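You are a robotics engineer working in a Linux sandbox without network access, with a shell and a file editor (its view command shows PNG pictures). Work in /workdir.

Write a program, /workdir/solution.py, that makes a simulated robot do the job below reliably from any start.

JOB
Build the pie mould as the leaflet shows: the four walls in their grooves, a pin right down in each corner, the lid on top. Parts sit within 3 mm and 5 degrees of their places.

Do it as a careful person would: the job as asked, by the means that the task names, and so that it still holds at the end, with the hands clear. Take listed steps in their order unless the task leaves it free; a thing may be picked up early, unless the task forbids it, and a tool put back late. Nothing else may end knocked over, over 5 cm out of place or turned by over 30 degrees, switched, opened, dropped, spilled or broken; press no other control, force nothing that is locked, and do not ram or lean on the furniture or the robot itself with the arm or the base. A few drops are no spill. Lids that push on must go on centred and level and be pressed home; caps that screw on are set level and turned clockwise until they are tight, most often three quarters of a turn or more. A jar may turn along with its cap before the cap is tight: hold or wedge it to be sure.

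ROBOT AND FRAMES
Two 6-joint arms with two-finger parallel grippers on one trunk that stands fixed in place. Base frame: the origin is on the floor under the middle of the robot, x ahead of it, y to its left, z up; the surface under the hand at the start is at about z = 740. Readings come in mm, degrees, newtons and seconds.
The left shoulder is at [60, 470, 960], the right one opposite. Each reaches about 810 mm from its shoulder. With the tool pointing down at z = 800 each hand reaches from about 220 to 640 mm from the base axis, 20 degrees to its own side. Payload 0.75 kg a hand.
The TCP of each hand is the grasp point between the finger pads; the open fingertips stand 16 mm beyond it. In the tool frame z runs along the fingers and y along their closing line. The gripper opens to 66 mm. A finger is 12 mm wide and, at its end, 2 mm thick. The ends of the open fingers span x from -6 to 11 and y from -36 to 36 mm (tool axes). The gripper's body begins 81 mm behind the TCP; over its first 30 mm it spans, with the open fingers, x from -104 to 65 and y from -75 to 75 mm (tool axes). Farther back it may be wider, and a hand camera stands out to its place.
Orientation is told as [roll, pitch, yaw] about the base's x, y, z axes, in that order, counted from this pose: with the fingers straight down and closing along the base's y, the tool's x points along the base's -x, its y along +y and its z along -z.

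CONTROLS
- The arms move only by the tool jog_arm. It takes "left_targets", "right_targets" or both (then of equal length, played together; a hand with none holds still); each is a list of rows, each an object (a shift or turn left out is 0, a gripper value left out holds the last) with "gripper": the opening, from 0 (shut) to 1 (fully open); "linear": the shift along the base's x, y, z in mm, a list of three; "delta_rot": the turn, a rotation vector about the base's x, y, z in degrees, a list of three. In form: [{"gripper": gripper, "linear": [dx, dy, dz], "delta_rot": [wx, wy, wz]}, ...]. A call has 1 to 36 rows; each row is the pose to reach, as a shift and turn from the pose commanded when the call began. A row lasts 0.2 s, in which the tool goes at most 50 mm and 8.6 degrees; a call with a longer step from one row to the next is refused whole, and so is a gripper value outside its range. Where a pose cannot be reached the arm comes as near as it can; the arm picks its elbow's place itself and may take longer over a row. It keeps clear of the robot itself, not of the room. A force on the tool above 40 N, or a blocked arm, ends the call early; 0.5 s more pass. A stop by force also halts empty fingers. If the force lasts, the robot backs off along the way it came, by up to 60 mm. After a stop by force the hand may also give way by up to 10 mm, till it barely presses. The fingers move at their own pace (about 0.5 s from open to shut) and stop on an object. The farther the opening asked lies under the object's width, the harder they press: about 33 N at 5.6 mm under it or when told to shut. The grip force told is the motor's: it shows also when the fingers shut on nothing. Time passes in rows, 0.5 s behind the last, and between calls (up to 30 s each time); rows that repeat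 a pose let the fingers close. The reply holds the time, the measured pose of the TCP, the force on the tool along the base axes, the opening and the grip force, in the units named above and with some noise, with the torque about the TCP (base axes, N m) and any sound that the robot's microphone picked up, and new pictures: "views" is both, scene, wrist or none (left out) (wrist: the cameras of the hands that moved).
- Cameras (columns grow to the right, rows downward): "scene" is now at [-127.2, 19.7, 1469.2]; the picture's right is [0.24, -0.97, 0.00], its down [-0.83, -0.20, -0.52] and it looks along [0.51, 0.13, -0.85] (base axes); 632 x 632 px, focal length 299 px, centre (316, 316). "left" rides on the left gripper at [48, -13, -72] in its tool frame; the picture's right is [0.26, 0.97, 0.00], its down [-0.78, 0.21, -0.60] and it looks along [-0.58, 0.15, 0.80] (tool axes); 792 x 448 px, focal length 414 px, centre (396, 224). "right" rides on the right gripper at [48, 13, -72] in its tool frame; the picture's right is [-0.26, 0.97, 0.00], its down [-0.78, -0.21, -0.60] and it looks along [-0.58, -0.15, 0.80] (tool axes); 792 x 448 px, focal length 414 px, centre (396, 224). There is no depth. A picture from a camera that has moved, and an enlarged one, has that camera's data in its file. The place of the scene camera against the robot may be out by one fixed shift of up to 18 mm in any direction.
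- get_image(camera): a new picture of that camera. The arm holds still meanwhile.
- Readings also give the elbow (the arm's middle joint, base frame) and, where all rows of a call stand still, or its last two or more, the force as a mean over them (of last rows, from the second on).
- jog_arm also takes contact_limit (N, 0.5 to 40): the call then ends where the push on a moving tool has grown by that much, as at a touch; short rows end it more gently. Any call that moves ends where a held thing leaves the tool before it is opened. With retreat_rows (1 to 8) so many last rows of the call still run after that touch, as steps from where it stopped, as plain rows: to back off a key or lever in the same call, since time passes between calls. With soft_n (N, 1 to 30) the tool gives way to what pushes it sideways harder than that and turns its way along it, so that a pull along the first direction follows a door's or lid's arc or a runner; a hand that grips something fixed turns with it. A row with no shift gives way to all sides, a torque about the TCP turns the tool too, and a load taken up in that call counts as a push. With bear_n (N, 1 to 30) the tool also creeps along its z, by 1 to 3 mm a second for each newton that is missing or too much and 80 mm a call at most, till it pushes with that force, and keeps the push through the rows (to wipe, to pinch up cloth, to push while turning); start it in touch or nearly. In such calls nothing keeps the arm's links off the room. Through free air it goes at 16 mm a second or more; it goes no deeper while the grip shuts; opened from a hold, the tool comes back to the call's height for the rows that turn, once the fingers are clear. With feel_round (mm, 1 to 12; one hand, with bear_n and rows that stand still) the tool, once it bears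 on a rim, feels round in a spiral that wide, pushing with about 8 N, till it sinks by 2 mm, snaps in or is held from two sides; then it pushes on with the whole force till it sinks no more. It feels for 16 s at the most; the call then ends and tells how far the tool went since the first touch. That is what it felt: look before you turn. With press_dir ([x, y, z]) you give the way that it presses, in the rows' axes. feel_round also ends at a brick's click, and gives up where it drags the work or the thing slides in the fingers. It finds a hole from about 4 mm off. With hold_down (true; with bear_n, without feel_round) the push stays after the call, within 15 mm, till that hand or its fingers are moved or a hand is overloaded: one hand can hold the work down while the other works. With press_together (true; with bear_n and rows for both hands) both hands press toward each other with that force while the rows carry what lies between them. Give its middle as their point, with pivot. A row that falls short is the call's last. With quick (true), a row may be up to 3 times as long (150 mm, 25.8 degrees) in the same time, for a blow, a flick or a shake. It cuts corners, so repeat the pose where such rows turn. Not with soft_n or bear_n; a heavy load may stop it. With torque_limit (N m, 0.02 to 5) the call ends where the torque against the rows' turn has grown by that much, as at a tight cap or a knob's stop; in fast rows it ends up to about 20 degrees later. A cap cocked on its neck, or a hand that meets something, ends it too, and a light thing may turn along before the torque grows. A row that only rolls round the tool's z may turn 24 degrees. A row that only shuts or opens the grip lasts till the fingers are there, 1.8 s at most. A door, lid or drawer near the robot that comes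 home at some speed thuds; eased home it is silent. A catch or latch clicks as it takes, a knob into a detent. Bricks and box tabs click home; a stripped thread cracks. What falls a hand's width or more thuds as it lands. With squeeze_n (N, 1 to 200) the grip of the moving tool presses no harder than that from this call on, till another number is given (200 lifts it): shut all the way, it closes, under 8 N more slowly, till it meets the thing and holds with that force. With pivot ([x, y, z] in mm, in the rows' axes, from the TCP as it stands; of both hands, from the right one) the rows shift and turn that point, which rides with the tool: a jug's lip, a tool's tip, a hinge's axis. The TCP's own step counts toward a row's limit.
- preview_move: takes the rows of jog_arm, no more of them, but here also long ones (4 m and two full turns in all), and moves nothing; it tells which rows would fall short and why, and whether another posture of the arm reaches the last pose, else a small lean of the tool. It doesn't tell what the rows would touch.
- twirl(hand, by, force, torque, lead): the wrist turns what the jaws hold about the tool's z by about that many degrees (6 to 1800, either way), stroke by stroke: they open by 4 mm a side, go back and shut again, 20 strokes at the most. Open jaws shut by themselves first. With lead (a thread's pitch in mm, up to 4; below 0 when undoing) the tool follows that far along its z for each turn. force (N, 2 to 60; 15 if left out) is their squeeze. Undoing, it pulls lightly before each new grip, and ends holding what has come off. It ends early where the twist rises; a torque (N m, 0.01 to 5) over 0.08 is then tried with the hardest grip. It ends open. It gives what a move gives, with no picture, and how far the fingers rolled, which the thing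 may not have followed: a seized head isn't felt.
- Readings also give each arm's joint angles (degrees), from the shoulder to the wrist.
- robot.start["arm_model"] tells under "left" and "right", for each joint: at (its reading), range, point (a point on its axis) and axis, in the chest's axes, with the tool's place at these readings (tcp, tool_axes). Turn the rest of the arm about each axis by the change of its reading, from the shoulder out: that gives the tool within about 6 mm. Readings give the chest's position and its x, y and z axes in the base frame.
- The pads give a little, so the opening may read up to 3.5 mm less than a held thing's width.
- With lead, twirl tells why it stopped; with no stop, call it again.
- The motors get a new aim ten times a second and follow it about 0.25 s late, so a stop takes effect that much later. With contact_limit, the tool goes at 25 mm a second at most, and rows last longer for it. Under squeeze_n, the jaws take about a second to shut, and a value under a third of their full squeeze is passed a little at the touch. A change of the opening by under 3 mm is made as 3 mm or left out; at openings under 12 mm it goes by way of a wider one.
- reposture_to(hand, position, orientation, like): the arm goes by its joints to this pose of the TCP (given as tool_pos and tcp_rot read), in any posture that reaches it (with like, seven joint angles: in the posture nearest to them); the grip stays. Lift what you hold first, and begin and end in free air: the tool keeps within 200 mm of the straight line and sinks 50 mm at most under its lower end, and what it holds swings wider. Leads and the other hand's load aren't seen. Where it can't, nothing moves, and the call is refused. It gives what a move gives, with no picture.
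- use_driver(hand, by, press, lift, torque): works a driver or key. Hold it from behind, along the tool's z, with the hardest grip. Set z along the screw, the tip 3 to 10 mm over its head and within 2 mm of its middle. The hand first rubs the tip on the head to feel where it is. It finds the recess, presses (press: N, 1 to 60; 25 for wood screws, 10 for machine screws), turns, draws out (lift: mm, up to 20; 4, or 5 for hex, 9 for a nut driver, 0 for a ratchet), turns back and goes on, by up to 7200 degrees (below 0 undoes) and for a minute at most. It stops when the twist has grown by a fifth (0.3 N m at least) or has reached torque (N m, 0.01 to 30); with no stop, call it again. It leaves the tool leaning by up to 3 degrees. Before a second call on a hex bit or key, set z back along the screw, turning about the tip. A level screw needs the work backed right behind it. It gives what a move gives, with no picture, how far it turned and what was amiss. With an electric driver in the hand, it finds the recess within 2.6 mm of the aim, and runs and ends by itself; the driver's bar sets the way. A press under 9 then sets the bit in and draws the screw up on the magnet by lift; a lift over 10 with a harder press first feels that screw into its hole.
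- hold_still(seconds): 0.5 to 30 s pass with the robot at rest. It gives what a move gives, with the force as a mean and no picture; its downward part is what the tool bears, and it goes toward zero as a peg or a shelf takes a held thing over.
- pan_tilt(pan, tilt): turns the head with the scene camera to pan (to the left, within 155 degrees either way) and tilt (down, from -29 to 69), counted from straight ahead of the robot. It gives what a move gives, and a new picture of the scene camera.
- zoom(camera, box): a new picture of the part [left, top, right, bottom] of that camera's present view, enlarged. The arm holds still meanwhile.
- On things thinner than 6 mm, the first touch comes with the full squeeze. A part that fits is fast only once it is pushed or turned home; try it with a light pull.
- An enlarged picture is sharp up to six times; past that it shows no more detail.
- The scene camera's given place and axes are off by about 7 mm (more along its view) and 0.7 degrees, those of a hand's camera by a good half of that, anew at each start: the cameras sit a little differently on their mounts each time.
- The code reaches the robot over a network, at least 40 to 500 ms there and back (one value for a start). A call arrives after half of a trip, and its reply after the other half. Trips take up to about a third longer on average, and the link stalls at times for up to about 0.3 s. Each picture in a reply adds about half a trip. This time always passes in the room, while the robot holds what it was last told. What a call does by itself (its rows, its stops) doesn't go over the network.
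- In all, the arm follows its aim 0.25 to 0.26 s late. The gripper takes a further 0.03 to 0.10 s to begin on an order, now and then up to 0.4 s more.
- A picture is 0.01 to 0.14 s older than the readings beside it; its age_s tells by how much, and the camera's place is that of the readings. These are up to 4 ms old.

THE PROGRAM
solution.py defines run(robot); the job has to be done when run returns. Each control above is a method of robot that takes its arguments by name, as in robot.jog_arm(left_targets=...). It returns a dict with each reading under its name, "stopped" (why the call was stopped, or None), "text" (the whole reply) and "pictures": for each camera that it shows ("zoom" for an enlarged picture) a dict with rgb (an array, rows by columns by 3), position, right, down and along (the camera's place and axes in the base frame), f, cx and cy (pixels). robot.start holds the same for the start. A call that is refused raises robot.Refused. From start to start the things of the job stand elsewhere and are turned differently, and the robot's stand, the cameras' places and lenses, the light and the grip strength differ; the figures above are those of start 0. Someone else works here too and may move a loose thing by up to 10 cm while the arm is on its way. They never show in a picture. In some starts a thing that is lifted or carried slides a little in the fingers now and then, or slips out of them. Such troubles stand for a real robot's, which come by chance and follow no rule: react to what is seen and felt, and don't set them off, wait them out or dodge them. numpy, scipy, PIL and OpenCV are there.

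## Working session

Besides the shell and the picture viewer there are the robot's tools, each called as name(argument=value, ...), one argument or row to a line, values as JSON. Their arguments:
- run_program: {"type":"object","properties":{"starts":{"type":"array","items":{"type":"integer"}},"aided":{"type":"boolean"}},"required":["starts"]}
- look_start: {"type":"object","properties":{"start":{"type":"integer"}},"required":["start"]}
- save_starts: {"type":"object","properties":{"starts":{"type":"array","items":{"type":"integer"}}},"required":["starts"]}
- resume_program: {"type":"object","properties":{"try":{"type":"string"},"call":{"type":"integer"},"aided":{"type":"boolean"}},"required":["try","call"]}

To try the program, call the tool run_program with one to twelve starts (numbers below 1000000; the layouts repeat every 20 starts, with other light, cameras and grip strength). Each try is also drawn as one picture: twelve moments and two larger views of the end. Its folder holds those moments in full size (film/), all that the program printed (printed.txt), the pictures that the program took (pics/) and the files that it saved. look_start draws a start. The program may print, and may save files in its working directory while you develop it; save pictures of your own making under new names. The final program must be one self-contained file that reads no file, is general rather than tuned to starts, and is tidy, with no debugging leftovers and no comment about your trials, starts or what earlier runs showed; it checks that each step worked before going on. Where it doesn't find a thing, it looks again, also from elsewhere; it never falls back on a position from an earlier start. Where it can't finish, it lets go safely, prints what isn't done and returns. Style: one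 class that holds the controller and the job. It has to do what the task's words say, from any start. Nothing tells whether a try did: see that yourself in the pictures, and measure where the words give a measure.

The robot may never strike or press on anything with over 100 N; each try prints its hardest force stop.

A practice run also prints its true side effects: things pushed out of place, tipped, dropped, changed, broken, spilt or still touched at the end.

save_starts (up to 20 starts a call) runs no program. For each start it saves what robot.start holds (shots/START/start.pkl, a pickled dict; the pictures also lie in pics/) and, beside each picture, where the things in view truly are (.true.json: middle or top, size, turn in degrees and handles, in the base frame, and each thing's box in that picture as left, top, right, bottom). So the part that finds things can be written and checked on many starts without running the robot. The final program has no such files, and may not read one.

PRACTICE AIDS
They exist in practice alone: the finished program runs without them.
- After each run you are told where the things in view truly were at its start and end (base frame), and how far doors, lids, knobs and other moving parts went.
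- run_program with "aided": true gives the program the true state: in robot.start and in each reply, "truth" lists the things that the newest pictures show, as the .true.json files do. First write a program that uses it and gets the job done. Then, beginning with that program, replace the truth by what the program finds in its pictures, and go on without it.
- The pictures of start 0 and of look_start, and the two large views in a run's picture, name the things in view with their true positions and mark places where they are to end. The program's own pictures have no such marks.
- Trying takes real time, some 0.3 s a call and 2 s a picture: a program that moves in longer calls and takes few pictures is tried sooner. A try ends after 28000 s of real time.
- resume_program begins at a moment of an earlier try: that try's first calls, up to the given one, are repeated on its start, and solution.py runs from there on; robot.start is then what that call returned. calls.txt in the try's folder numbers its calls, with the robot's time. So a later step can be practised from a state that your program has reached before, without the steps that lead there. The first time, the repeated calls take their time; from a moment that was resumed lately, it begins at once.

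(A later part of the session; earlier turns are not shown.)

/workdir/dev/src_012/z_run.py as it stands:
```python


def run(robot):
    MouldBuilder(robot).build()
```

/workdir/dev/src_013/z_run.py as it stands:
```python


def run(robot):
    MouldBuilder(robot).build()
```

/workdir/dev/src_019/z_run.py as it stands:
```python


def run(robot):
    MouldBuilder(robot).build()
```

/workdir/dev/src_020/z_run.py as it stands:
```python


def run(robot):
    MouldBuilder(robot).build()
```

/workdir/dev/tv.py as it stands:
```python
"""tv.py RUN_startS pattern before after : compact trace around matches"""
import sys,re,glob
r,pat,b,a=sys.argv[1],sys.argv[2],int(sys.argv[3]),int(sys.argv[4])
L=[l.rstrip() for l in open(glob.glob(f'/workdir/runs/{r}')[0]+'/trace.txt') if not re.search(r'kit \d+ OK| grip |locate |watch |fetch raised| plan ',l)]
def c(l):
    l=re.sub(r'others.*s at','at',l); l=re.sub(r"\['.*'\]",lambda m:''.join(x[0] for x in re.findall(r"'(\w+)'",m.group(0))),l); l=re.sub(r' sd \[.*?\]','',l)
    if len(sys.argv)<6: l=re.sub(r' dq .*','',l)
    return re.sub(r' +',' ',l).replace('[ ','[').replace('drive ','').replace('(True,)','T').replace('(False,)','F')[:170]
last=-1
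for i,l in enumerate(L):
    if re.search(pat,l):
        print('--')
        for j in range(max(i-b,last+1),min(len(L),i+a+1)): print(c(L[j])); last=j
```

run_program(
  starts=[100,101,102,103,104,106,107,108,109,110,112,117],
  aided=true,
)

```text
start 100: the program ran to its end; ended at 735 s after 358 calls; force stops 0; side effects: none; picture: runs/020_start100/film.png
truly, at the start (base frame, mm): long mould wall middle [245.0, 365.0, 788.0], turned -90.0 degrees; short mould wall middle [365.0, 425.0, 788.0], turned -90.0 degrees; long mould wall middle [305.0, 365.0, 788.0], turned -90.0 degrees; short mould wall middle [365.0, 303.0, 788.0], turned -90.0 degrees; corner pin middle [244.0, -40.0, 792.0], turned -90.0 degrees; corner pin middle [244.0, -85.0, 792.0], turned -90.0 degrees; corner pin middle [244.0, -131.0, 792.0], turned -90.0 degrees; corner pin middle [244.0, -175.0, 792.0], turned -90.0 degrees; wooden mould lid middle [340.0, -105.0, 773.0], turned -90.0 degrees; mould board middle [380.0, 130.0, 761.0], turned -90.0 degrees; mould base middle [410.0, 130.0, 759.0], turned -90.0 degrees
truly, at the end (base frame, mm): long mould wall middle [370.0, 129.0, 792.0], turned 90.0 degrees; short mould wall middle [411.0, 219.0, 792.0], turned -180.0 degrees; long mould wall middle [451.0, 129.0, 792.0], turned -90.0 degrees; short mould wall middle [411.0, 39.0, 792.0], turned 0.0 degrees; corner pin middle [451.0, 219.0, 804.0], turned 90.0 degrees; corner pin middle [371.0, 219.0, 804.0], turned -105.0 degrees; corner pin middle [451.0, 39.0, 804.0], turned -31.0 degrees; corner pin middle [370.0, 40.0, 804.0], turned -165.0 degrees; wooden mould lid middle [410.0, 128.0, 842.0], turned -90.0 degrees; mould base middle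 [410.0, 130.0, 759.0], turned -90.0 degrees; mould board middle [380.0, 130.0, 761.0], turned -90.0 degrees; leaflet middle [692.0, 49.0, 873.0], turned -90.0 degrees
Setback: INJECTED drop of the far long wall at [39.9 -1.3 40.7].
Setback: INJECTED drop of the far right pin at [ 40.2 -91.7 127.4].
The mould is built.
cpu 106.087214748

start 101: the program ran to its end; ended at 1179 s after 492 calls; force stops 0; side effects: none; picture: runs/020_start101/film.png
truly, at the start (base frame, mm): long mould wall middle [295.0, 215.0, 788.0], turned -90.0 degrees; short mould wall middle [415.0, 275.0, 788.0], turned -90.0 degrees; long mould wall middle [355.0, 215.0, 788.0], turned -90.0 degrees; short mould wall middle [415.0, 153.0, 788.0], turned -90.0 degrees; corner pin middle [294.0, -190.0, 792.0], turned -90.0 degrees; corner pin middle [294.0, -235.0, 792.0], turned -90.0 degrees; corner pin middle [294.0, -281.0, 792.0], turned -90.0 degrees; corner pin middle [294.0, -325.0, 792.0], turned -90.0 degrees; wooden mould lid middle [390.0, -255.0, 773.0], turned -90.0 degrees; mould board middle [430.0, -20.0, 761.0], turned -90.0 degrees; mould base middle [460.0, -20.0, 759.0], turned -90.0 degrees
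truly, at the end (base frame, mm): long mould wall middle [420.0, -20.0, 792.0], turned 90.0 degrees; short mould wall middle [461.0, 70.0, 792.0], turned 0.0 degrees; long mould wall middle [500.0, -20.0, 792.0], turned -90.0 degrees; short mould wall middle [460.0, -110.0, 792.0], turned -180.0 degrees; corner pin middle [500.0, 70.0, 804.0], turned -120.0 degrees; corner pin middle [420.0, 70.0, 804.0], turned 0.0 degrees; corner pin middle [500.0, -110.0, 804.0], turned 50.0 degrees; corner pin middle [420.0, -110.0, 804.0], turned -150.0 degrees; wooden mould lid middle [460.0, -20.0, 842.0], turned -90.0 degrees; mould base middle [460.0, -20.0, 759.0], turned -90.0 degrees; mould board middle [430.0, -20.0, 761.0], turned -90.0 degrees; leaflet middle [779.0, -22.0, 873.0], turned -80.0 degrees
INJECTED base error [-27.5 -51.7   0. ]
Setback: the far long wall or the base is not where it was.
Setback: INJECTED drop of the far long wall at [-11.4 -32.5  76.3].
Setback: INJECTED drop of the far right pin at [ -33.3 -155.6  129.9].
The mould is built.
cpu 177.316056727

start 102: the program ran to its end; ended at 1176 s after 506 calls; force stops 0; side effects: none; picture: runs/020_start102/film.png
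truly, at the start (base frame, mm): long mould wall middle [395.0, 265.0, 788.0], turned -90.0 degrees; short mould wall middle [515.0, 325.0, 788.0], turned -90.0 degrees; long mould wall middle [455.0, 265.0, 788.0], turned -90.0 degrees; short mould wall middle [515.0, 203.0, 788.0], turned -90.0 degrees; corner pin middle [394.0, -140.0, 792.0], turned -90.0 degrees; corner pin middle [394.0, -185.0, 792.0], turned -90.0 degrees; corner pin middle [394.0, -231.0, 792.0], turned -90.0 degrees; corner pin middle [394.0, -275.0, 792.0], turned -90.0 degrees; wooden mould lid middle [490.0, -205.0, 773.0], turned -90.0 degrees; mould board middle [530.0, 30.0, 761.0], turned -90.0 degrees; mould base middle [560.0, 30.0, 759.0], turned -90.0 degrees
truly, at the end (base frame, mm): long mould wall middle [520.0, 30.0, 792.0], turned 90.0 degrees; short mould wall middle [561.0, 120.0, 792.0], turned 180.0 degrees; long mould wall middle [600.0, 30.0, 792.0], turned -90.0 degrees; short mould wall middle [560.0, -60.0, 792.0], turned -179.0 degrees; corner pin middle [600.0, 120.0, 804.0], turned -89.0 degrees; corner pin middle [520.0, 120.0, 804.0], turned -104.0 degrees; corner pin middle [600.0, -60.0, 804.0], turned 60.0 degrees; corner pin middle [521.0, -60.0, 804.0], turned 151.0 degrees; wooden mould lid middle [560.0, 30.0, 842.0], turned -90.0 degrees; mould base middle [560.0, 30.0, 759.0], turned -90.0 degrees; mould board middle [530.0, 30.0, 761.0], turned -90.0 degrees; leaflet middle [847.0, -23.0, 873.0], turned -91.0 degrees
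INJECTED base error [-38.1 -31.3   0. ]
Setback: the far long wall or the base is not where it was.
Setback: INJECTED drop of the left short wall at [ -4.8 215.1 125.3].
Setback: the left short wall only goes from hand to hand.
Setback: INJECTED drop of the near right pin at [-167.4 -307.4   69.2].
The mould is built.
cpu 157.943654999

start 103: the program ran to its end; ended at 949 s after 401 calls; force stops 0; side effects: none; picture: runs/020_start103/film.png
truly, at the start (base frame, mm): long mould wall middle [395.0, 365.0, 788.0], turned -90.0 degrees; short mould wall middle [515.0, 425.0, 788.0], turned -90.0 degrees; long mould wall middle [455.0, 365.0, 788.0], turned -90.0 degrees; short mould wall middle [515.0, 303.0, 788.0], turned -90.0 degrees; corner pin middle [394.0, -40.0, 792.0], turned -90.0 degrees; corner pin middle [394.0, -85.0, 792.0], turned -90.0 degrees; corner pin middle [394.0, -131.0, 792.0], turned -90.0 degrees; corner pin middle [394.0, -175.0, 792.0], turned -90.0 degrees; wooden mould lid middle [490.0, -105.0, 773.0], turned -90.0 degrees; mould base middle [560.0, 130.0, 759.0], turned -90.0 degrees; mould board middle [530.0, 130.0, 761.0], turned -90.0 degrees
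truly, at the end (base frame, mm): long mould wall middle [520.0, 130.0, 792.0], turned 90.0 degrees; short mould wall middle [559.0, 219.0, 792.0], turned 0.0 degrees; long mould wall middle [600.0, 129.0, 792.0], turned 90.0 degrees; short mould wall middle [561.0, 39.0, 792.0], turned 0.0 degrees; corner pin middle [599.0, 219.0, 804.0], turned -59.0 degrees; corner pin middle [520.0, 219.0, 804.0], turned -73.0 degrees; corner pin middle [601.0, 39.0, 804.0], turned -72.0 degrees; corner pin middle [521.0, 39.0, 804.0], turned 178.0 degrees; wooden mould lid middle [561.0, 128.0, 842.0], turned -90.0 degrees; mould board middle [530.0, 130.0, 761.0], turned -90.0 degrees; mould base middle [560.0, 130.0, 759.0], turned -90.0 degrees; leaflet middle [854.0, 152.0, 873.0], turned -99.0 degrees
Setback: INJECTED drop of the near long wall at [-66.1 102.2 133.7].
Setback: INJECTED drop of the lid at [ -54.  -214.7  143.3].
The mould is built.
cpu 107.917014845

start 104: the program ran to its end; ended at 800 s after 369 calls; force stops 0; side effects: none; picture: runs/020_start104/film.png
truly, at the start (base frame, mm): long mould wall middle [295.0, 265.0, 788.0], turned -90.0 degrees; short mould wall middle [415.0, 325.0, 788.0], turned -90.0 degrees; long mould wall middle [355.0, 265.0, 788.0], turned -90.0 degrees; short mould wall middle [415.0, 203.0, 788.0], turned -90.0 degrees; corner pin middle [294.0, -140.0, 792.0], turned -90.0 degrees; corner pin middle [294.0, -185.0, 792.0], turned -90.0 degrees; corner pin middle [294.0, -230.0, 792.0], turned -90.0 degrees; corner pin middle [294.0, -275.0, 792.0], turned -90.0 degrees; wooden mould lid middle [390.0, -205.0, 773.0], turned -90.0 degrees; mould board middle [430.0, 30.0, 761.0], turned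 -90.0 degrees; mould base middle [460.0, 30.0, 759.0], turned -90.0 degrees; leaflet middle [745.0, 73.0, 873.0], turned -95.0 degrees
truly, at the end (base frame, mm): long mould wall middle [420.0, 29.0, 792.0], turned -90.0 degrees; short mould wall middle [461.0, 120.0, 792.0], turned -180.0 degrees; long mould wall middle [500.0, 30.0, 792.0], turned -90.0 degrees; short mould wall middle [461.0, -60.0, 792.0], turned 0.0 degrees; corner pin middle [501.0, 120.0, 804.0], turned -89.0 degrees; corner pin middle [421.0, 119.0, 804.0], turned -103.0 degrees; corner pin middle [501.0, -60.0, 804.0], turned -145.0 degrees; corner pin middle [420.0, -60.0, 804.0], turned 120.0 degrees; wooden mould lid middle [460.0, 28.0, 842.0], turned -90.0 degrees; mould base middle [460.0, 30.0, 759.0], turned -90.0 degrees; mould board middle [430.0, 30.0, 761.0], turned -90.0 degrees; leaflet middle [745.0, 73.0, 873.0], turned -95.0 degrees
INJECTED base error [-14.4  45.    0. ]
Setback: the far long wall or the base is not where it was.
Setback: INJECTED drop of the left short wall at [ 1.3 90.7 59.5].
[137] STOPPED stopped in row 7 (left hand): the held thing left the tool; the commanded pose is now the measured one
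Setback: the left arm fell short: stopped in row 7 (left hand): the held thing left the tool; the commanded pose is now the measured one.
Setback: INJECTED drop of the far right pin at [ 40.7 -92.5 118.5].
The mould is built.
cpu 130.921971533

start 106: the program ran to its end; ended at 956 s after 419 calls; force stops 0; side effects: none; picture: runs/020_start106/film.png
truly, at the start (base frame, mm): long mould wall middle [345.0, 365.0, 788.0], turned -90.0 degrees; short mould wall middle [465.0, 425.0, 788.0], turned -90.0 degrees; long mould wall middle [405.0, 365.0, 788.0], turned -90.0 degrees; short mould wall middle [465.0, 303.0, 788.0], turned -90.0 degrees; corner pin middle [344.0, -40.0, 792.0], turned -90.0 degrees; corner pin middle [344.0, -85.0, 792.0], turned -90.0 degrees; corner pin middle [344.0, -130.0, 792.0], turned -90.0 degrees; corner pin middle [344.0, -175.0, 792.0], turned -90.0 degrees; wooden mould lid middle [440.0, -105.0, 773.0], turned -90.0 degrees; mould board middle [480.0, 130.0, 761.0], turned -90.0 degrees; mould base middle [510.0, 130.0, 759.0], turned -90.0 degrees
truly, at the end (base frame, mm): long mould wall middle [470.0, 129.0, 792.0], turned -90.0 degrees; short mould wall middle [510.0, 220.0, 792.0], turned -180.0 degrees; long mould wall middle [550.0, 130.0, 792.0], turned 90.0 degrees; short mould wall middle [511.0, 40.0, 792.0], turned 0.0 degrees; corner pin middle [550.0, 220.0, 804.0], turned 47.0 degrees; corner pin middle [470.0, 219.0, 804.0], turned 37.0 degrees; corner pin middle [551.0, 40.0, 804.0], turned -91.0 degrees; corner pin middle [471.0, 39.0, 804.0], turned 179.0 degrees; wooden mould lid middle [511.0, 129.0, 842.0], turned -90.0 degrees; mould base middle [510.0, 130.0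, 759.0], turned -90.0 degrees; mould board middle [480.0, 130.0, 761.0], turned -90.0 degrees; leaflet middle [808.0, 127.0, 873.0], turned -99.0 degrees
Setback: INJECTED drop of the far long wall at [-35.3 135.9 151.2].
Setback: INJECTED drop of the near left pin at [-88.    5.3 135.6].
The mould is built.
cpu 166.320617501

start 107: the program ran to its end; ended at 838 s after 425 calls; force stops 0; side effects: none; picture: runs/020_start107/film.png
truly, at the start (base frame, mm): long mould wall middle [295.0, 365.0, 788.0], turned -90.0 degrees; short mould wall middle [415.0, 425.0, 788.0], turned -90.0 degrees; long mould wall middle [355.0, 365.0, 788.0], turned -90.0 degrees; short mould wall middle [415.0, 303.0, 788.0], turned -90.0 degrees; corner pin middle [294.0, -40.0, 792.0], turned -90.0 degrees; corner pin middle [294.0, -85.0, 792.0], turned -90.0 degrees; corner pin middle [294.0, -131.0, 792.0], turned -90.0 degrees; corner pin middle [294.0, -175.0, 792.0], turned -90.0 degrees; wooden mould lid middle [390.0, -105.0, 773.0], turned -90.0 degrees; mould board middle [430.0, 130.0, 761.0], turned -90.0 degrees; mould base middle [460.0, 130.0, 759.0], turned -90.0 degrees; leaflet middle [738.0, 29.0, 873.0], turned -85.0 degrees
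truly, at the end (base frame, mm): long mould wall middle [420.0, 129.0, 792.0], turned -90.0 degrees; short mould wall middle [461.0, 220.0, 792.0], turned -179.0 degrees; long mould wall middle [500.0, 130.0, 792.0], turned -90.0 degrees; short mould wall middle [461.0, 40.0, 792.0], turned 0.0 degrees; corner pin middle [500.0, 220.0, 804.0], turned -61.0 degrees; corner pin middle [421.0, 220.0, 804.0], turned 22.0 degrees; corner pin middle [500.0, 39.0, 804.0], turned -89.0 degrees; corner pin middle [421.0, 39.0, 804.0], turned -180.0 degrees; wooden mould lid middle [460.0, 129.0, 842.0], turned -90.0 degrees; mould base middle [460.0, 130.0, 759.0], turned -90.0 degrees; mould board middle [430.0, 130.0, 761.0], turned -90.0 degrees; leaflet middle [738.0, 29.0, 873.0], turned -85.0 degrees
Setback: INJECTED drop of the near long wall at [-116.6  183.6  132.6].
Setback: INJECTED drop of the near left pin at [-84.5 105.5 144.2].
The mould is built.
cpu 120.986044206

start 108: the program ran to its end; ended at 1532 s after 586 calls; force stops 0; side effects: none; picture: runs/020_start108/film.png
truly, at the start (base frame, mm): long mould wall middle [245.0, 315.0, 788.0], turned -90.0 degrees; short mould wall middle [365.0, 375.0, 788.0], turned -90.0 degrees; long mould wall middle [305.0, 315.0, 788.0], turned -90.0 degrees; short mould wall middle [365.0, 253.0, 788.0], turned -90.0 degrees; corner pin middle [244.0, -90.0, 792.0], turned -90.0 degrees; corner pin middle [244.0, -135.0, 792.0], turned -90.0 degrees; corner pin middle [244.0, -181.0, 792.0], turned -90.0 degrees; corner pin middle [244.0, -225.0, 792.0], turned -90.0 degrees; wooden mould lid middle [340.0, -155.0, 773.0], turned -90.0 degrees; mould base middle [410.0, 80.0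, 759.0], turned -90.0 degrees; mould board middle [380.0, 80.0, 761.0], turned -90.0 degrees; leaflet middle [696.0, 108.0, 873.0], turned -83.0 degrees
truly, at the end (base frame, mm): long mould wall middle [370.0, 80.0, 792.0], turned -90.0 degrees; short mould wall middle [411.0, 170.0, 792.0], turned -180.0 degrees; long mould wall middle [450.0, 80.0, 792.0], turned 90.0 degrees; short mould wall middle [410.0, -10.0, 792.0], turned 0.0 degrees; corner pin middle [451.0, 170.0, 804.0], turned -23.0 degrees; corner pin middle [371.0, 169.0, 804.0], turned -120.0 degrees; corner pin middle [451.0, -10.0, 804.0], turned -150.0 degrees; corner pin middle [371.0, -11.0, 804.0], turned -13.0 degrees; wooden mould lid middle [410.0, 80.0, 842.0], turned -90.0 degrees; mould base middle [410.0, 80.0, 759.0], turned -90.0 degrees; mould board middle [380.0, 80.0, 761.0], turned -90.0 degrees; leaflet middle [696.0, 108.0, 873.0], turned -83.0 degrees
Setback: INJECTED drop of the near long wall at [-127.7  183.5  141.9].
Setback: the left arm fell short: out of reach.
Setback: the left arm fell short: out of reach.
Setback: the fingers missed the near long wall.
[137] STOPPED stopped in row 10 (left hand): the held thing left the tool; the commanded pose is now the measured one
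Setback: the left arm fell short: stopped in row 10 (left hand): the held thing left the tool; the commanded pose is now the measured one.
Setback: the right arm does not reach.
Setback: the right arm does not reach.
Setback: the left arm has no clear way.
Setback: INJECTED drop of the far left pin at [ 27.3  90.7 139.5].
Setback: the far left pin is not to be found.
The mould is built.
cpu 306.308281358

start 109: the program ran to its end; ended at 1002 s after 370 calls; force stops 0; side effects: none; picture: runs/020_start109/film.png
truly, at the start (base frame, mm): long mould wall middle [445.0, 265.0, 788.0], turned -90.0 degrees; short mould wall middle [565.0, 325.0, 788.0], turned -90.0 degrees; long mould wall middle [505.0, 265.0, 788.0], turned -90.0 degrees; short mould wall middle [565.0, 203.0, 788.0], turned -90.0 degrees; corner pin middle [444.0, -140.0, 792.0], turned -90.0 degrees; corner pin middle [444.0, -186.0, 792.0], turned -90.0 degrees; corner pin middle [444.0, -231.0, 792.0], turned -90.0 degrees; corner pin middle [444.0, -275.0, 792.0], turned -90.0 degrees; wooden mould lid middle [540.0, -205.0, 773.0], turned -90.0 degrees; mould board middle [580.0, 30.0, 761.0], turned -90.0 degrees; mould base middle [610.0, 30.0, 759.0], turned -90.0 degrees
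truly, at the end (base frame, mm): long mould wall middle [570.0, 31.0, 792.0], turned 89.0 degrees; short mould wall middle [565.0, 325.0, 788.0], turned -90.0 degrees; long mould wall middle [647.0, 232.0, 757.0], turned -79.0 degrees; short mould wall middle [562.0, 203.0, 788.0], turned -90.0 degrees; corner pin middle [444.0, -141.0, 792.0], turned -90.0 degrees; corner pin middle [444.0, -186.0, 792.0], turned -90.0 degrees; corner pin middle [444.0, -231.0, 792.0], turned -90.0 degrees; corner pin middle [444.0, -276.0, 792.0], turned -90.0 degrees; wooden mould lid middle [540.0, -205.0, 773.0], turned -90.0 degrees; mould base middle [610.0, 30.0, 759.0], turned -90.0 degrees; mould board middle [580.0, 30.0, 761.0], turned -90.0 degrees; leaflet middle [912.0, -26.0, 873.0], turned -78.0 degrees
INJECTED base error [-36.2  47.5   0. ]
Setback: INJECTED drop of the far long wall at [ -4.6 119.8 123.4].
Setback: something is in the way of the right hand.
Setback: the fingers missed the far long wall.
Setback: the left hand has no room at its goal.
Setback: the left hand has no room at its goal.
Setback: something is in the way of the left hand.
Setback: something is in the way of the left hand.
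Setback: something is in the way of the left hand.
Setback: no hand can bring the far long wall to its place.
[270] STOPPED stopped in row 12 (left hand): the held thing left the tool; the commanded pose is now the measured one
Setback: the left arm fell short: stopped in row 12 (left hand): the held thing left the tool; the commanded pose is now the measured one.
Setback: the left arm does not reach.
[334] STOPPED stopped in row 11 (left hand): the held thing left the tool; the commanded pose is now the measured one
Setback: the left arm fell short: stopped in row 11 (left hand): the held thing left the tool; the commanded pose is now the measured one.
Setback: no hand can bring the far long wall to its place.
Setback: the fingers missed the far long wall.
Stopped: the far long wall will not go into its place.
Not in place: far long wall, left short wall, right short wall, far left pin, near right pin, near left pin, far right pin, lid.
cpu 316.135822772

start 110: the program ran to its end; ended at 1043 s after 397 calls; force stops 0; side effects: none; picture: runs/020_start110/film.png
truly, at the start (base frame, mm): long mould wall middle [345.0, 165.0, 788.0], turned -90.0 degrees; short mould wall middle [465.0, 225.0, 788.0], turned -90.0 degrees; long mould wall middle [405.0, 165.0, 788.0], turned -90.0 degrees; short mould wall middle [465.0, 103.0, 788.0], turned -90.0 degrees; corner pin middle [344.0, -240.0, 792.0], turned -90.0 degrees; corner pin middle [344.0, -285.0, 792.0], turned -90.0 degrees; corner pin middle [344.0, -331.0, 792.0], turned -90.0 degrees; corner pin middle [344.0, -375.0, 792.0], turned -90.0 degrees; wooden mould lid middle [440.0, -305.0, 773.0], turned -90.0 degrees; mould board middle [480.0, -70.0, 761.0], turned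 -90.0 degrees; mould base middle [510.0, -70.0, 759.0], turned -90.0 degrees
truly, at the end (base frame, mm): long mould wall middle [470.0, -70.0, 792.0], turned -90.0 degrees; short mould wall middle [511.0, 20.0, 792.0], turned 0.0 degrees; long mould wall middle [550.0, -70.0, 792.0], turned 90.0 degrees; short mould wall middle [511.0, -160.0, 792.0], turned -180.0 degrees; corner pin middle [550.0, 20.0, 804.0], turned 149.0 degrees; corner pin middle [471.0, 20.0, 804.0], turned 0.0 degrees; corner pin middle [550.0, -160.0, 804.0], turned 105.0 degrees; corner pin middle [471.0, -160.0, 804.0], turned 136.0 degrees; wooden mould lid middle [510.0, -70.0, 842.0], turned -90.0 degrees; mould base middle [510.0, -70.0, 759.0], turned -90.0 degrees; mould board middle [480.0, -70.0, 761.0], turned -90.0 degrees; leaflet middle [791.0, -152.0, 873.0], turned -84.0 degrees
Setback: INJECTED drop of the far long wall at [-95.8 242.9 142.4].
The mould is built.
cpu 119.376604953

start 112: the program ran to its end; ended at 1439 s after 572 calls; force stops 0; side effects: none; picture: runs/020_start112/film.png
truly, at the start (base frame, mm): long mould wall middle [395.0, 215.0, 788.0], turned -90.0 degrees; short mould wall middle [515.0, 275.0, 788.0], turned -90.0 degrees; long mould wall middle [455.0, 215.0, 788.0], turned -90.0 degrees; short mould wall middle [515.0, 153.0, 788.0], turned -90.0 degrees; corner pin middle [394.0, -190.0, 792.0], turned -90.0 degrees; corner pin middle [394.0, -235.0, 792.0], turned -90.0 degrees; corner pin middle [394.0, -281.0, 792.0], turned -90.0 degrees; corner pin middle [394.0, -325.0, 792.0], turned -90.0 degrees; wooden mould lid middle [490.0, -255.0, 773.0], turned -90.0 degrees; mould board middle [530.0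, -20.0, 761.0], turned -90.0 degrees; mould base middle [560.0, -20.0, 759.0], turned -90.0 degrees
truly, at the end (base frame, mm): long mould wall middle [520.0, -15.0, 792.0], turned -91.0 degrees; short mould wall middle [562.0, 74.0, 792.0], turned -2.0 degrees; long mould wall middle [600.0, -17.0, 792.0], turned -91.0 degrees; short mould wall middle [558.0, -106.0, 792.0], turned 179.0 degrees; corner pin middle [602.0, 73.0, 804.0], turned -92.0 degrees; corner pin middle [523.0, 75.0, 804.0], turned 29.0 degrees; corner pin middle [598.0, -107.0, 804.0], turned -109.0 degrees; corner pin middle [518.0, -104.0, 804.0], turned 6.0 degrees; wooden mould lid middle [561.0, -16.0, 842.0], turned -92.0 degrees; mould base middle [560.0, -17.0, 759.0], turned -91.0 degrees; mould board middle [529.0, -20.0, 761.0], turned -90.0 degrees; leaflet middle [853.0, -112.0, 873.0], turned -90.0 degrees
INJECTED base error [ -5.5 -35.1   0. ]
Setback: the far long wall or the base is not where it was.
Setback: INJECTED drop of the far long wall at [-12.7  47.9 110.7].
Setback: the right arm does not reach.
Setback: something is in the way of the left hand.
Setback: the near long wall or the base is not where it was.
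Setback: INJECTED drop of the near right pin at [ -69.6 -172.9  118.1].
The mould is built.
cpu 230.597812684

start 117: the program ran to its end; ended at 995 s after 222 calls; force stops 0; side effects: none; picture: runs/020_start117/film.png
truly, at the start (base frame, mm): long mould wall middle [445.0, 365.0, 788.0], turned -90.0 degrees; short mould wall middle [565.0, 425.0, 788.0], turned -90.0 degrees; long mould wall middle [505.0, 365.0, 788.0], turned -90.0 degrees; short mould wall middle [565.0, 303.0, 788.0], turned -90.0 degrees; corner pin middle [444.0, -40.0, 792.0], turned -90.0 degrees; corner pin middle [444.0, -86.0, 792.0], turned -90.0 degrees; corner pin middle [444.0, -131.0, 792.0], turned -90.0 degrees; corner pin middle [444.0, -175.0, 792.0], turned -90.0 degrees; wooden mould lid middle [540.0, -105.0, 773.0], turned -90.0 degrees; mould board middle [580.0, 130.0, 761.0], turned -90.0 degrees; mould base middle [610.0, 130.0, 759.0], turned -90.0 degrees
truly, at the end (base frame, mm): long mould wall middle [379.0, 356.0, 745.0], turned -90.0 degrees; short mould wall middle [565.0, 425.0, 788.0], turned -90.0 degrees; long mould wall middle [650.0, 130.0, 792.0], turned 90.0 degrees; short mould wall middle [565.0, 303.0, 788.0], turned -90.0 degrees; corner pin middle [444.0, -40.0, 792.0], turned -90.0 degrees; corner pin middle [444.0, -86.0, 792.0], turned -90.0 degrees; corner pin middle [444.0, -131.0, 792.0], turned -90.0 degrees; corner pin middle [444.0, -176.0, 792.0], turned -90.0 degrees; wooden mould lid middle [540.0, -105.0, 773.0], turned -90.0 degrees; mould base middle [610.0, 130.0, 759.0], turned -90.0 degrees; mould board middle [580.0, 130.0, 761.0], turned -90.0 degrees; leaflet middle [919.0, 177.0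, 873.0], turned -91.0 degrees
INJECTED base error [-9.7 47.7  0. ]
Setback: the far long wall or the base is not where it was.
Setback: INJECTED drop of the near long wall at [-160.7  228.2   86.6].
Setback: the near long wall is not to be found.
Setback: the right arm does not reach.
Setback: the near long wall is not to be found.
Setback: the near long wall is not to be found.
Setback: the near long wall or the base is not where it was.
Setback: the near long wall is not to be found.
Setback: the near long wall is not to be found.
Setback: the near long wall or the base is not where it was.
Setback: the near long wall is not to be found.
Setback: the near long wall is not to be found.
Stopped: the near long wall will not go into its place.
Not in place: near long wall, left short wall, right short wall, far left pin, near right pin, near left pin, far right pin, lid.
cpu 499.103448051
```

```bash
cd /workdir/dev && for r in ../runs/018_* ../runs/019_* ../runs/020_*; do grep "fit#.* lid 1 OK" $r/trace.txt | tail -2 | sed 's/.*s at \(\[[^]]*\]\) turn \(\[[^]]*\]\).*err \(\[[^]]*\]\).*/\1 \2 e\3/' | tr '\n' ' ' | sed 's/  */ /g'; echo $(basename $r); done | grep '^\[' | cut -c1-150
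```

```text
[-0.1 0.4 88.5] [0.1 0.1 0.2] e[-0. 0.4 -0.5] [ 1.3 -0.1 68.6] [0. 0.5 0.2] e[-0.6 0.9 -0.4] 018_start3
[-0.4 0.5 90.8] [0.1 0. 0.1] e[-0.4 0.5 -0.2] [-0.4 -0.2 68.6] [-0.1 0.4 0.2] e[-0.2 -0.2 -0.4] 018_start37
[ 0.9 0.6 90.5] [ 0.1 -0.3 0.1] e[-0.2 0.6 -0.5] [ 1. -1. 68.3] [-0.1 0.4 0.6] e[ 0.2 0. -0.7] 018_start6
[ 0.5 -0.3 87.4] [-0.9 -2.7 -1.9] e[-0.4 0.1 -0.6] [ 0.4 0.7 68.7] [ 0. 0.3 -0.1] e[-0.5 0.7 -0.3] 018_start61
[-0.7 -1. 89.2] [-0.3 0.1 0. ] e[ 0.3 0.1 -0.8] [-0.2 -0.3 68.6] [-0. 0.3 0. ] e[-0. -0.3 -0.4] 018_start62
[ 0.7 0.3 90.2] [ 0.2 -0.2 -0.2] e[-0.4 0.2 0.2] [-0.6 0.3 68.8] [-0. 0.3 -0.2] e[-0.5 0.3 -0.2] 018_start64
[ 0.1 -0.2 86. ] [-0.1 0.1 -0.2] e[ 0.1 -0.2 -1. ] [-0.4 -1.1 68.6] [0. 0.2 0.2] e[-0.3 -0.1 -0.4] 018_start68
[-0.2 0.6 91.1] [0.1 0.2 0. ] e[ 0.8 0.6 -0.9] [-0.3 -0.5 68.2] [-0.1 0.5 -0.4] e[ 0.8 0.6 -0.8] 018_start69
[-0.5 0.9 90.5] [0.1 0. 0.1] e[-0.5 -0.1 -0.5] [-1. -0.9 68.8] [0.1 0.3 0. ] e[ 0.2 0.1 -0.2] 018_start70
[-0.3 -0.7 88.8] [-0.2 0.2 -0.2] e[-0.2 0.4 -0.2] [ 0.5 0.5 68.6] [0. 0.2 0.1] e[-0.5 0.5 -0.4] 018_start72
[-0.7 0.1 89.9] [ -0.2 -0.3 -179.9] e[-0.6 0.1 -0.1] [-0.7 0.7 68.5] [ -0.5 -0.1 -179.8] e[-0.5 -0.2 -0.5] 018_start76
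[-0.2 0.2 90.2] [ 0.1 -0. 0. ] e[-0.2 0.1 -0.8] [-0.9 -0.4 68.3] [-0.1 0.2 -0.3] e[ 0.2 0.6 -0.7] 019_start80
[ 0.1 0.5 92.7] [ 0.1 -0.1 0. ] e[-0.9 0.5 -0.3] [-1.1 -0.3 68.8] [ 0. 0.3 -0.2] e[-0. 0.7 -0.2] 019_start81
[-0.9 0. 89.3] [0.2 0.3 0. ] e[ 0.2 1. -0.7] [-1. 0.2 68.7] [-0. 0.3 -0. ] e[ 0.1 1.2 -0.3] 019_start83
[-0.9 -0.4 90.9] [ 0.2 0.1 179.9] e[ 0.1 -0.4 -1.1] [-0.6 0.6 68.4] [ -0. 0. -180.] e[-0.6 -0.4 -0.6] 019_start84
[-0.7 0.4 90.1] [-0.1 0. -0.2] e[-0.7 0.4 0.1] [ 0.1 -0.4 68.8] [0. 0.2 0. ] e[ 0.2 0.6 -0.2] 019_start90
[-0.5 -0.1 90.7] [ 0.2 -0.2 -179.9] e[-0.5 0.9 -0.3] [ 0.4 0.2 68.5] [ -0.1 -0. 180. ] e[-0.6 0.2 -0.5] 019_start91
[-0.6 0.4 89.2] [ 0.1 0.2 -0.1] e[ 0.5 0.3 -0.8] [-0.8 -1. 68.1] [-0.3 0.5 -0.5] e[ 0.4 0.2 -0.9] 019_start98
[-1.4 -0. 89.9] [ 0.1 0.4 -0.2] e[-0.3 -0.1 -0.1] [-0.4 -1.7 68.5] [-0.1 0.2 -0.2] e[-0.3 0.3 -0.5] 020_start100
[-1.1 -1.1 90. ] [-0.1 -0. -0.1] e[-0.1 0.9 0. ] [-0. 0.3 68.7] [ 0. 0.3 -0. ] e[ 0.1 0.3 -0.3] 020_start101
[-1.4 -0.1 88.8] [-0.2 0.2 -0.1] e[-0.3 0. -0.2] [-0.8 0. 68.8] [-0.1 0.3 0. ] e[-0.7 0. -0.2] 020_start102
[-0.5 -0.9 90.6] [ -0.3 -0.5 -179.4] e[-0.4 1.2 -0.4] [ 1. -1.1 68.5] [ 0.2 0.4 179.7] e[ 0. 1. -0.5] 020_start103
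[-1.2 -0.8 90.1] [0.3 0.2 0.2] e[-1.1 0.1 0.1] [-1. -2. 69.5] [ 0.2 0.1 -0. ] e[-1. -0.1 0.5] 020_start104
[-1.1 -0.9 91.6] [-0.1 0.3 -0.1] e[ 0. -0.9 0.6] [ 0.6 -1. 68.4] [-0.1 0.3 0.1] e[-0.3 0.1 -0.6] 020_start106
[-0.2 -0. 91.2] [ 0. -0. -0.1] e[-0.3 -0. -0.8] [-0.4 -0.4 68.5] [-0.1 0.3 0. ] e[-0.3 0.6 -0.5] 020_start107
[ 0.3 -1.2 90.8] [-0.2 -0.1 -0. ] e[ 0.3 -0.1 -0.2] [ 0.1 0.5 68.6] [ 0. 0.2 -0.2] e[ 0.1 0.5 -0.4] 020_start108
[-0.9 -0.9 89.2] [-0.3 0. -0.1] e[ 0.1 0.2 -0.8] [ 0.2 0.7 68.6] [ 0. 0.3 -0.2] e[ 0.3 0.7 -0.4] 020_start110
[-0.2 2.8 91.5] [-0. 0.5 -1.6] e[-0. 2.8 0.5] [ 1.2 3.2 69. ] [ 0. -0. -1.6] e[0.2 2.2 0. ] 020_start112
```

```bash
cd /workdir/dev && python3 tv.py 020_start109 'work_on raised' 5 0 | grep -v "gap\|back_off\|review\|reach raised\|pick raised\|insert raised\|^--" | cut -c1-150 | head -52
```

```text
[37 126s] insert far long wall
[38 128s] right rows 6 () at [-78.2 -219.4 267.8] miss [3.2 -0.5 -2.1]
[41 136s] work_on raised RuntimeError('INJECTED drop of the far long wall at [-4.6 119.8 123.4]')
[80 323s] right rows 9 T at [-20.9 -96.2 42.4] miss [0.3 -1.3 4.2]
[81 326s] right rows 9 F at [-15.3 -92.6 30.3] miss [4.2 2.1 18. ]
[81 326s] work_on raised RuntimeError('something is in the way of the right hand')
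[100 380s] right rows 5 F at [-17.9 -92.3 20.4] miss [2.5 2.3 8.4]
[101 382s] right rows 5 F at [-17.9 -92.3 20.2] miss [2.5 2.3 8.1]
[103 386s] work_on raised RuntimeError('the fingers missed the far long wall')
[122 445s] left rows 8 F at [-165.3 205.2 89.9] miss [-0.3 0.6 -1.1]
[122 445s] insert near long wall
[122 445s] work_on raised RuntimeError('the left hand has no room at its goal')
[124 447s] fetch near long wall
[124 447s] insert near long wall
[124 447s] work_on raised RuntimeError('the left hand has no room at its goal')
[161 566s] fit#92 srl near long wall 1 OK q 1.59 n 629 m 621 chi 0 at [-40.4 0.1 25.7] turn [0.1 -1.2 179.6] | err [0.6 -1.4 1.7] tilt 0.8/1 yaw 90.0
[162 572s] left rows 10 F at [-39.1 16.8 74.4] miss [0.7 -0.9 4. ]
[163 574s] left rows 5 F at [-38.2 16.6 74.3] miss [1.6 -0.9 9.8]
[163 574s] work_on raised RuntimeError('something is in the way of the left hand')
[175 589s] fit#100 srl near long wall 1 OK q 1.55 n 638 m 609 chi 0 at [-40.8 0.7 24.3] turn [0.5 -0.8 179.8] | err [0.4 -0.7 1.3] tilt 0.6/1 yaw 90.0
[176 595s] left rows 9 F at [-39.9 16.5 74.7] miss [-0. -1.1 4.3]
[177 597s] left rows 5 F at [-38.4 16.6 74.2] miss [1.4 -0.9 9.7]
[177 597s] work_on raised RuntimeError('something is in the way of the left hand')
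[193 620s] fit#108 srl near long wall 1 OK q 1.48 n 657 m 579 chi 1 at [-40.7 -0.1 21.4] turn [0.5 -0.9 179.9] | err [0.5 -0.4 1.4] tilt 0.6/1 yaw 90.
[194 626s] left rows 7 F at [-40.1 16.2 77.1] miss [-0.1 -1.4 6.9]
[195 628s] left rows 6 F at [-38.6 16.7 74.2] miss [1.3 -0.9 9.9]
[195 628s] work_on raised RuntimeError('something is in the way of the left hand')
[243 708s] fit#136 srl near long wall 1 BAD q 0.93 n 582 m 181 chi 16 at [-40.2 -0.4 5.2] turn [0.2 -0.4 180. ] | err [2.8 -3.5 -5.8] tilt 0.3/6 yaw 9
[243 708s] fit#137 srl near long wall 1 OK q 1.14 n 600 m 302 chi 31 at [-39.9 2.9 10.1] turn [-7.6 -3.4 179.6] | err [0.1 -1.4 -1.1] tilt 5.3/6 yaw 9
[246 708s] work_on far long wall
[246 708s] fetch far long wall
[246 708s] work_on raised RuntimeError('no hand can bring the far long wall to its place')
[265 767s] left rows 8 F at [11.8 232.4 92.7] miss [0.2 0.4 -1.1]
[266 770s] left rows 8 F at [11.1 230.7 113.4] miss [-0.7 -1.7 -4.3]
[269 770s] fit#152 srl far long wall 1 BAD q 0.59 n 802 m -19 chi 14 at [29. 136.2 111.3] turn [-125.5 -1.6 128.8] | err [1. -17.2 50.3] tilt 88.5/89 
[269 770s] fit#153 srl far long wall 1 OK q 1.29 n 684 m 464 chi 14 at [28.3 153.3 60.8] turn [-106.3 -33.3 111. ] | err [0.3 -0.7 0.1] tilt 87.9/89 y
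[271 779s] work_on raised RuntimeError('the left arm fell short: stopped in row 12 (left hand): the held thing left the tool; the commanded pose is no
[330 896s] left rows 8 F at [30.4 276.2 34.3] miss [-1.2 0.6 -4.9]
[333 896s] fit#188 srl far long wall 1 OK q 1.55 n 677 m 638 chi 7 at [53.6 183.9 24.6] turn [-126.8 -7.8 127.1] | err [-0.4 0.8 0.6] tilt 90.0/90 yaw
[335 902s] work_on raised RuntimeError('the left arm fell short: stopped in row 11 (left hand): the held thing left the tool; the commanded pose is no
[345 924s] scan far long wall 110
[345 924s] fit#191 sl far long wall 1 OK q 1.60 n 349 m 347 chi 1 at [78.5 209.4 5.4] turn [120.9 7.7 -126.4] | err [-0.2 -0. 2. ] tilt 87.5/90 yaw -8
[345 924s] work_on far long wall
[345 924s] fetch far long wall
[345 924s] work_on raised RuntimeError('no hand can bring the far long wall to its place')
[362 985s] left rows 5 F at [17. 294.9 15.6] miss [3.6 -0.6 7.4]
[363 987s] left rows 5 F at [16.9 295. 15.6] miss [3.5 -0.4 7.4]
[365 991s] work_on raised RuntimeError('the fingers missed the far long wall')
```

```bash
cd /workdir; ls; ls dev dev/src; wc -l dev/src/*.py solution.py; cat dev/mk.py
```

```text
dev
pics
runs
shots
solution.py
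start0
dev:
an3.pkl
an3.py
an3b.py
an3c.py
ba1.py
ba2.py
ba_G.pkl
ba_init.pkl
cases.pkl
chk.py
fing.py
fing0.pkl
fing2.py
kin.py
lib.py
mk.py
mkcases.py
mo.py
mont.py
pv.py
rep.py
sag.py
src
src_012
src_013
src_019
src_020
sub.py
t_cases.py
t_col.py
t_dbg.py
t_drift.py
t_fing.py
t_fr.py
t_lie.py
t_mv.py
t_mv2.py
t_mv3.py
t_ov.py
t_plan.py
t_rev.py
t_sag.py
t_sag2.py
t_scan.py
t_slide.py
t_time.py
tr.sh
tv.py
vis0.py
x1.py
x2.py
x3.py
x4.py
x5.py
x_common.py
x_j.py

dev/src:
a_geo.py
b_est.py
c_move.py
d_job.py
y_dbg.py
z_run.py
   446 dev/src/a_geo.py
   530 dev/src/b_est.py
   196 dev/src/c_move.py
   509 dev/src/d_job.py
   181 dev/src/y_dbg.py
     4 dev/src/z_run.py
  1873 solution.py
  3739 total
"""mk.py final | mk.py [key=value ...]  -> writes /workdir/solution.py"""
import sys,pickle,zlib,base64,glob
S='/workdir/dev/src/'
core=''.join(open(S+f).read() for f in ('a_geo.py','b_est.py','c_move.py','d_job.py'))
if sys.argv[1:]==['final']:
    open('/workdir/solution.py','w').write(core+open(S+'z_run.py').read()); sys.exit()
o=dict(a.split('=',1) for a in sys.argv[1:])
res=''; first=0
if 'resume' in o:
    run,n=o['resume'].split(':'); L=pickle.load(open(glob.glob(f'/workdir/runs/{run}*/log.pkl')[0],'rb')); first=int(n)
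    name,args,state=L['snaps'][first]; print('resuming at',name,args)
    res=base64.b85encode(zlib.compress(pickle.dumps((state,L['lenses'])))).decode()
head=f'''

OVERLAYS={o.get('ov','1')}
VERBOSE={o.get('v','1')}
FIRST_CALL={first}
LIMIT={o.get('limit','2000')}
DROPS={o.get('drops','()')}
SCRIPT={o.get('script','b.build()').replace(';;',chr(10))!r}
SNAP=('work_on','insert','pick','search','calibrate','recover','clear_hands')
TRACE=('find_kit','calibrate','plan','watch','pick','insert','fetch','grip','locate','work_on','search','scan','recover','mouth','reach','straighten','set_down','clear_hands','withdraw','review','back_off')
RESUME={res!r}
'''
open('/workdir/solution.py','w').write(core+head+open(S+'y_dbg.py').read())
```

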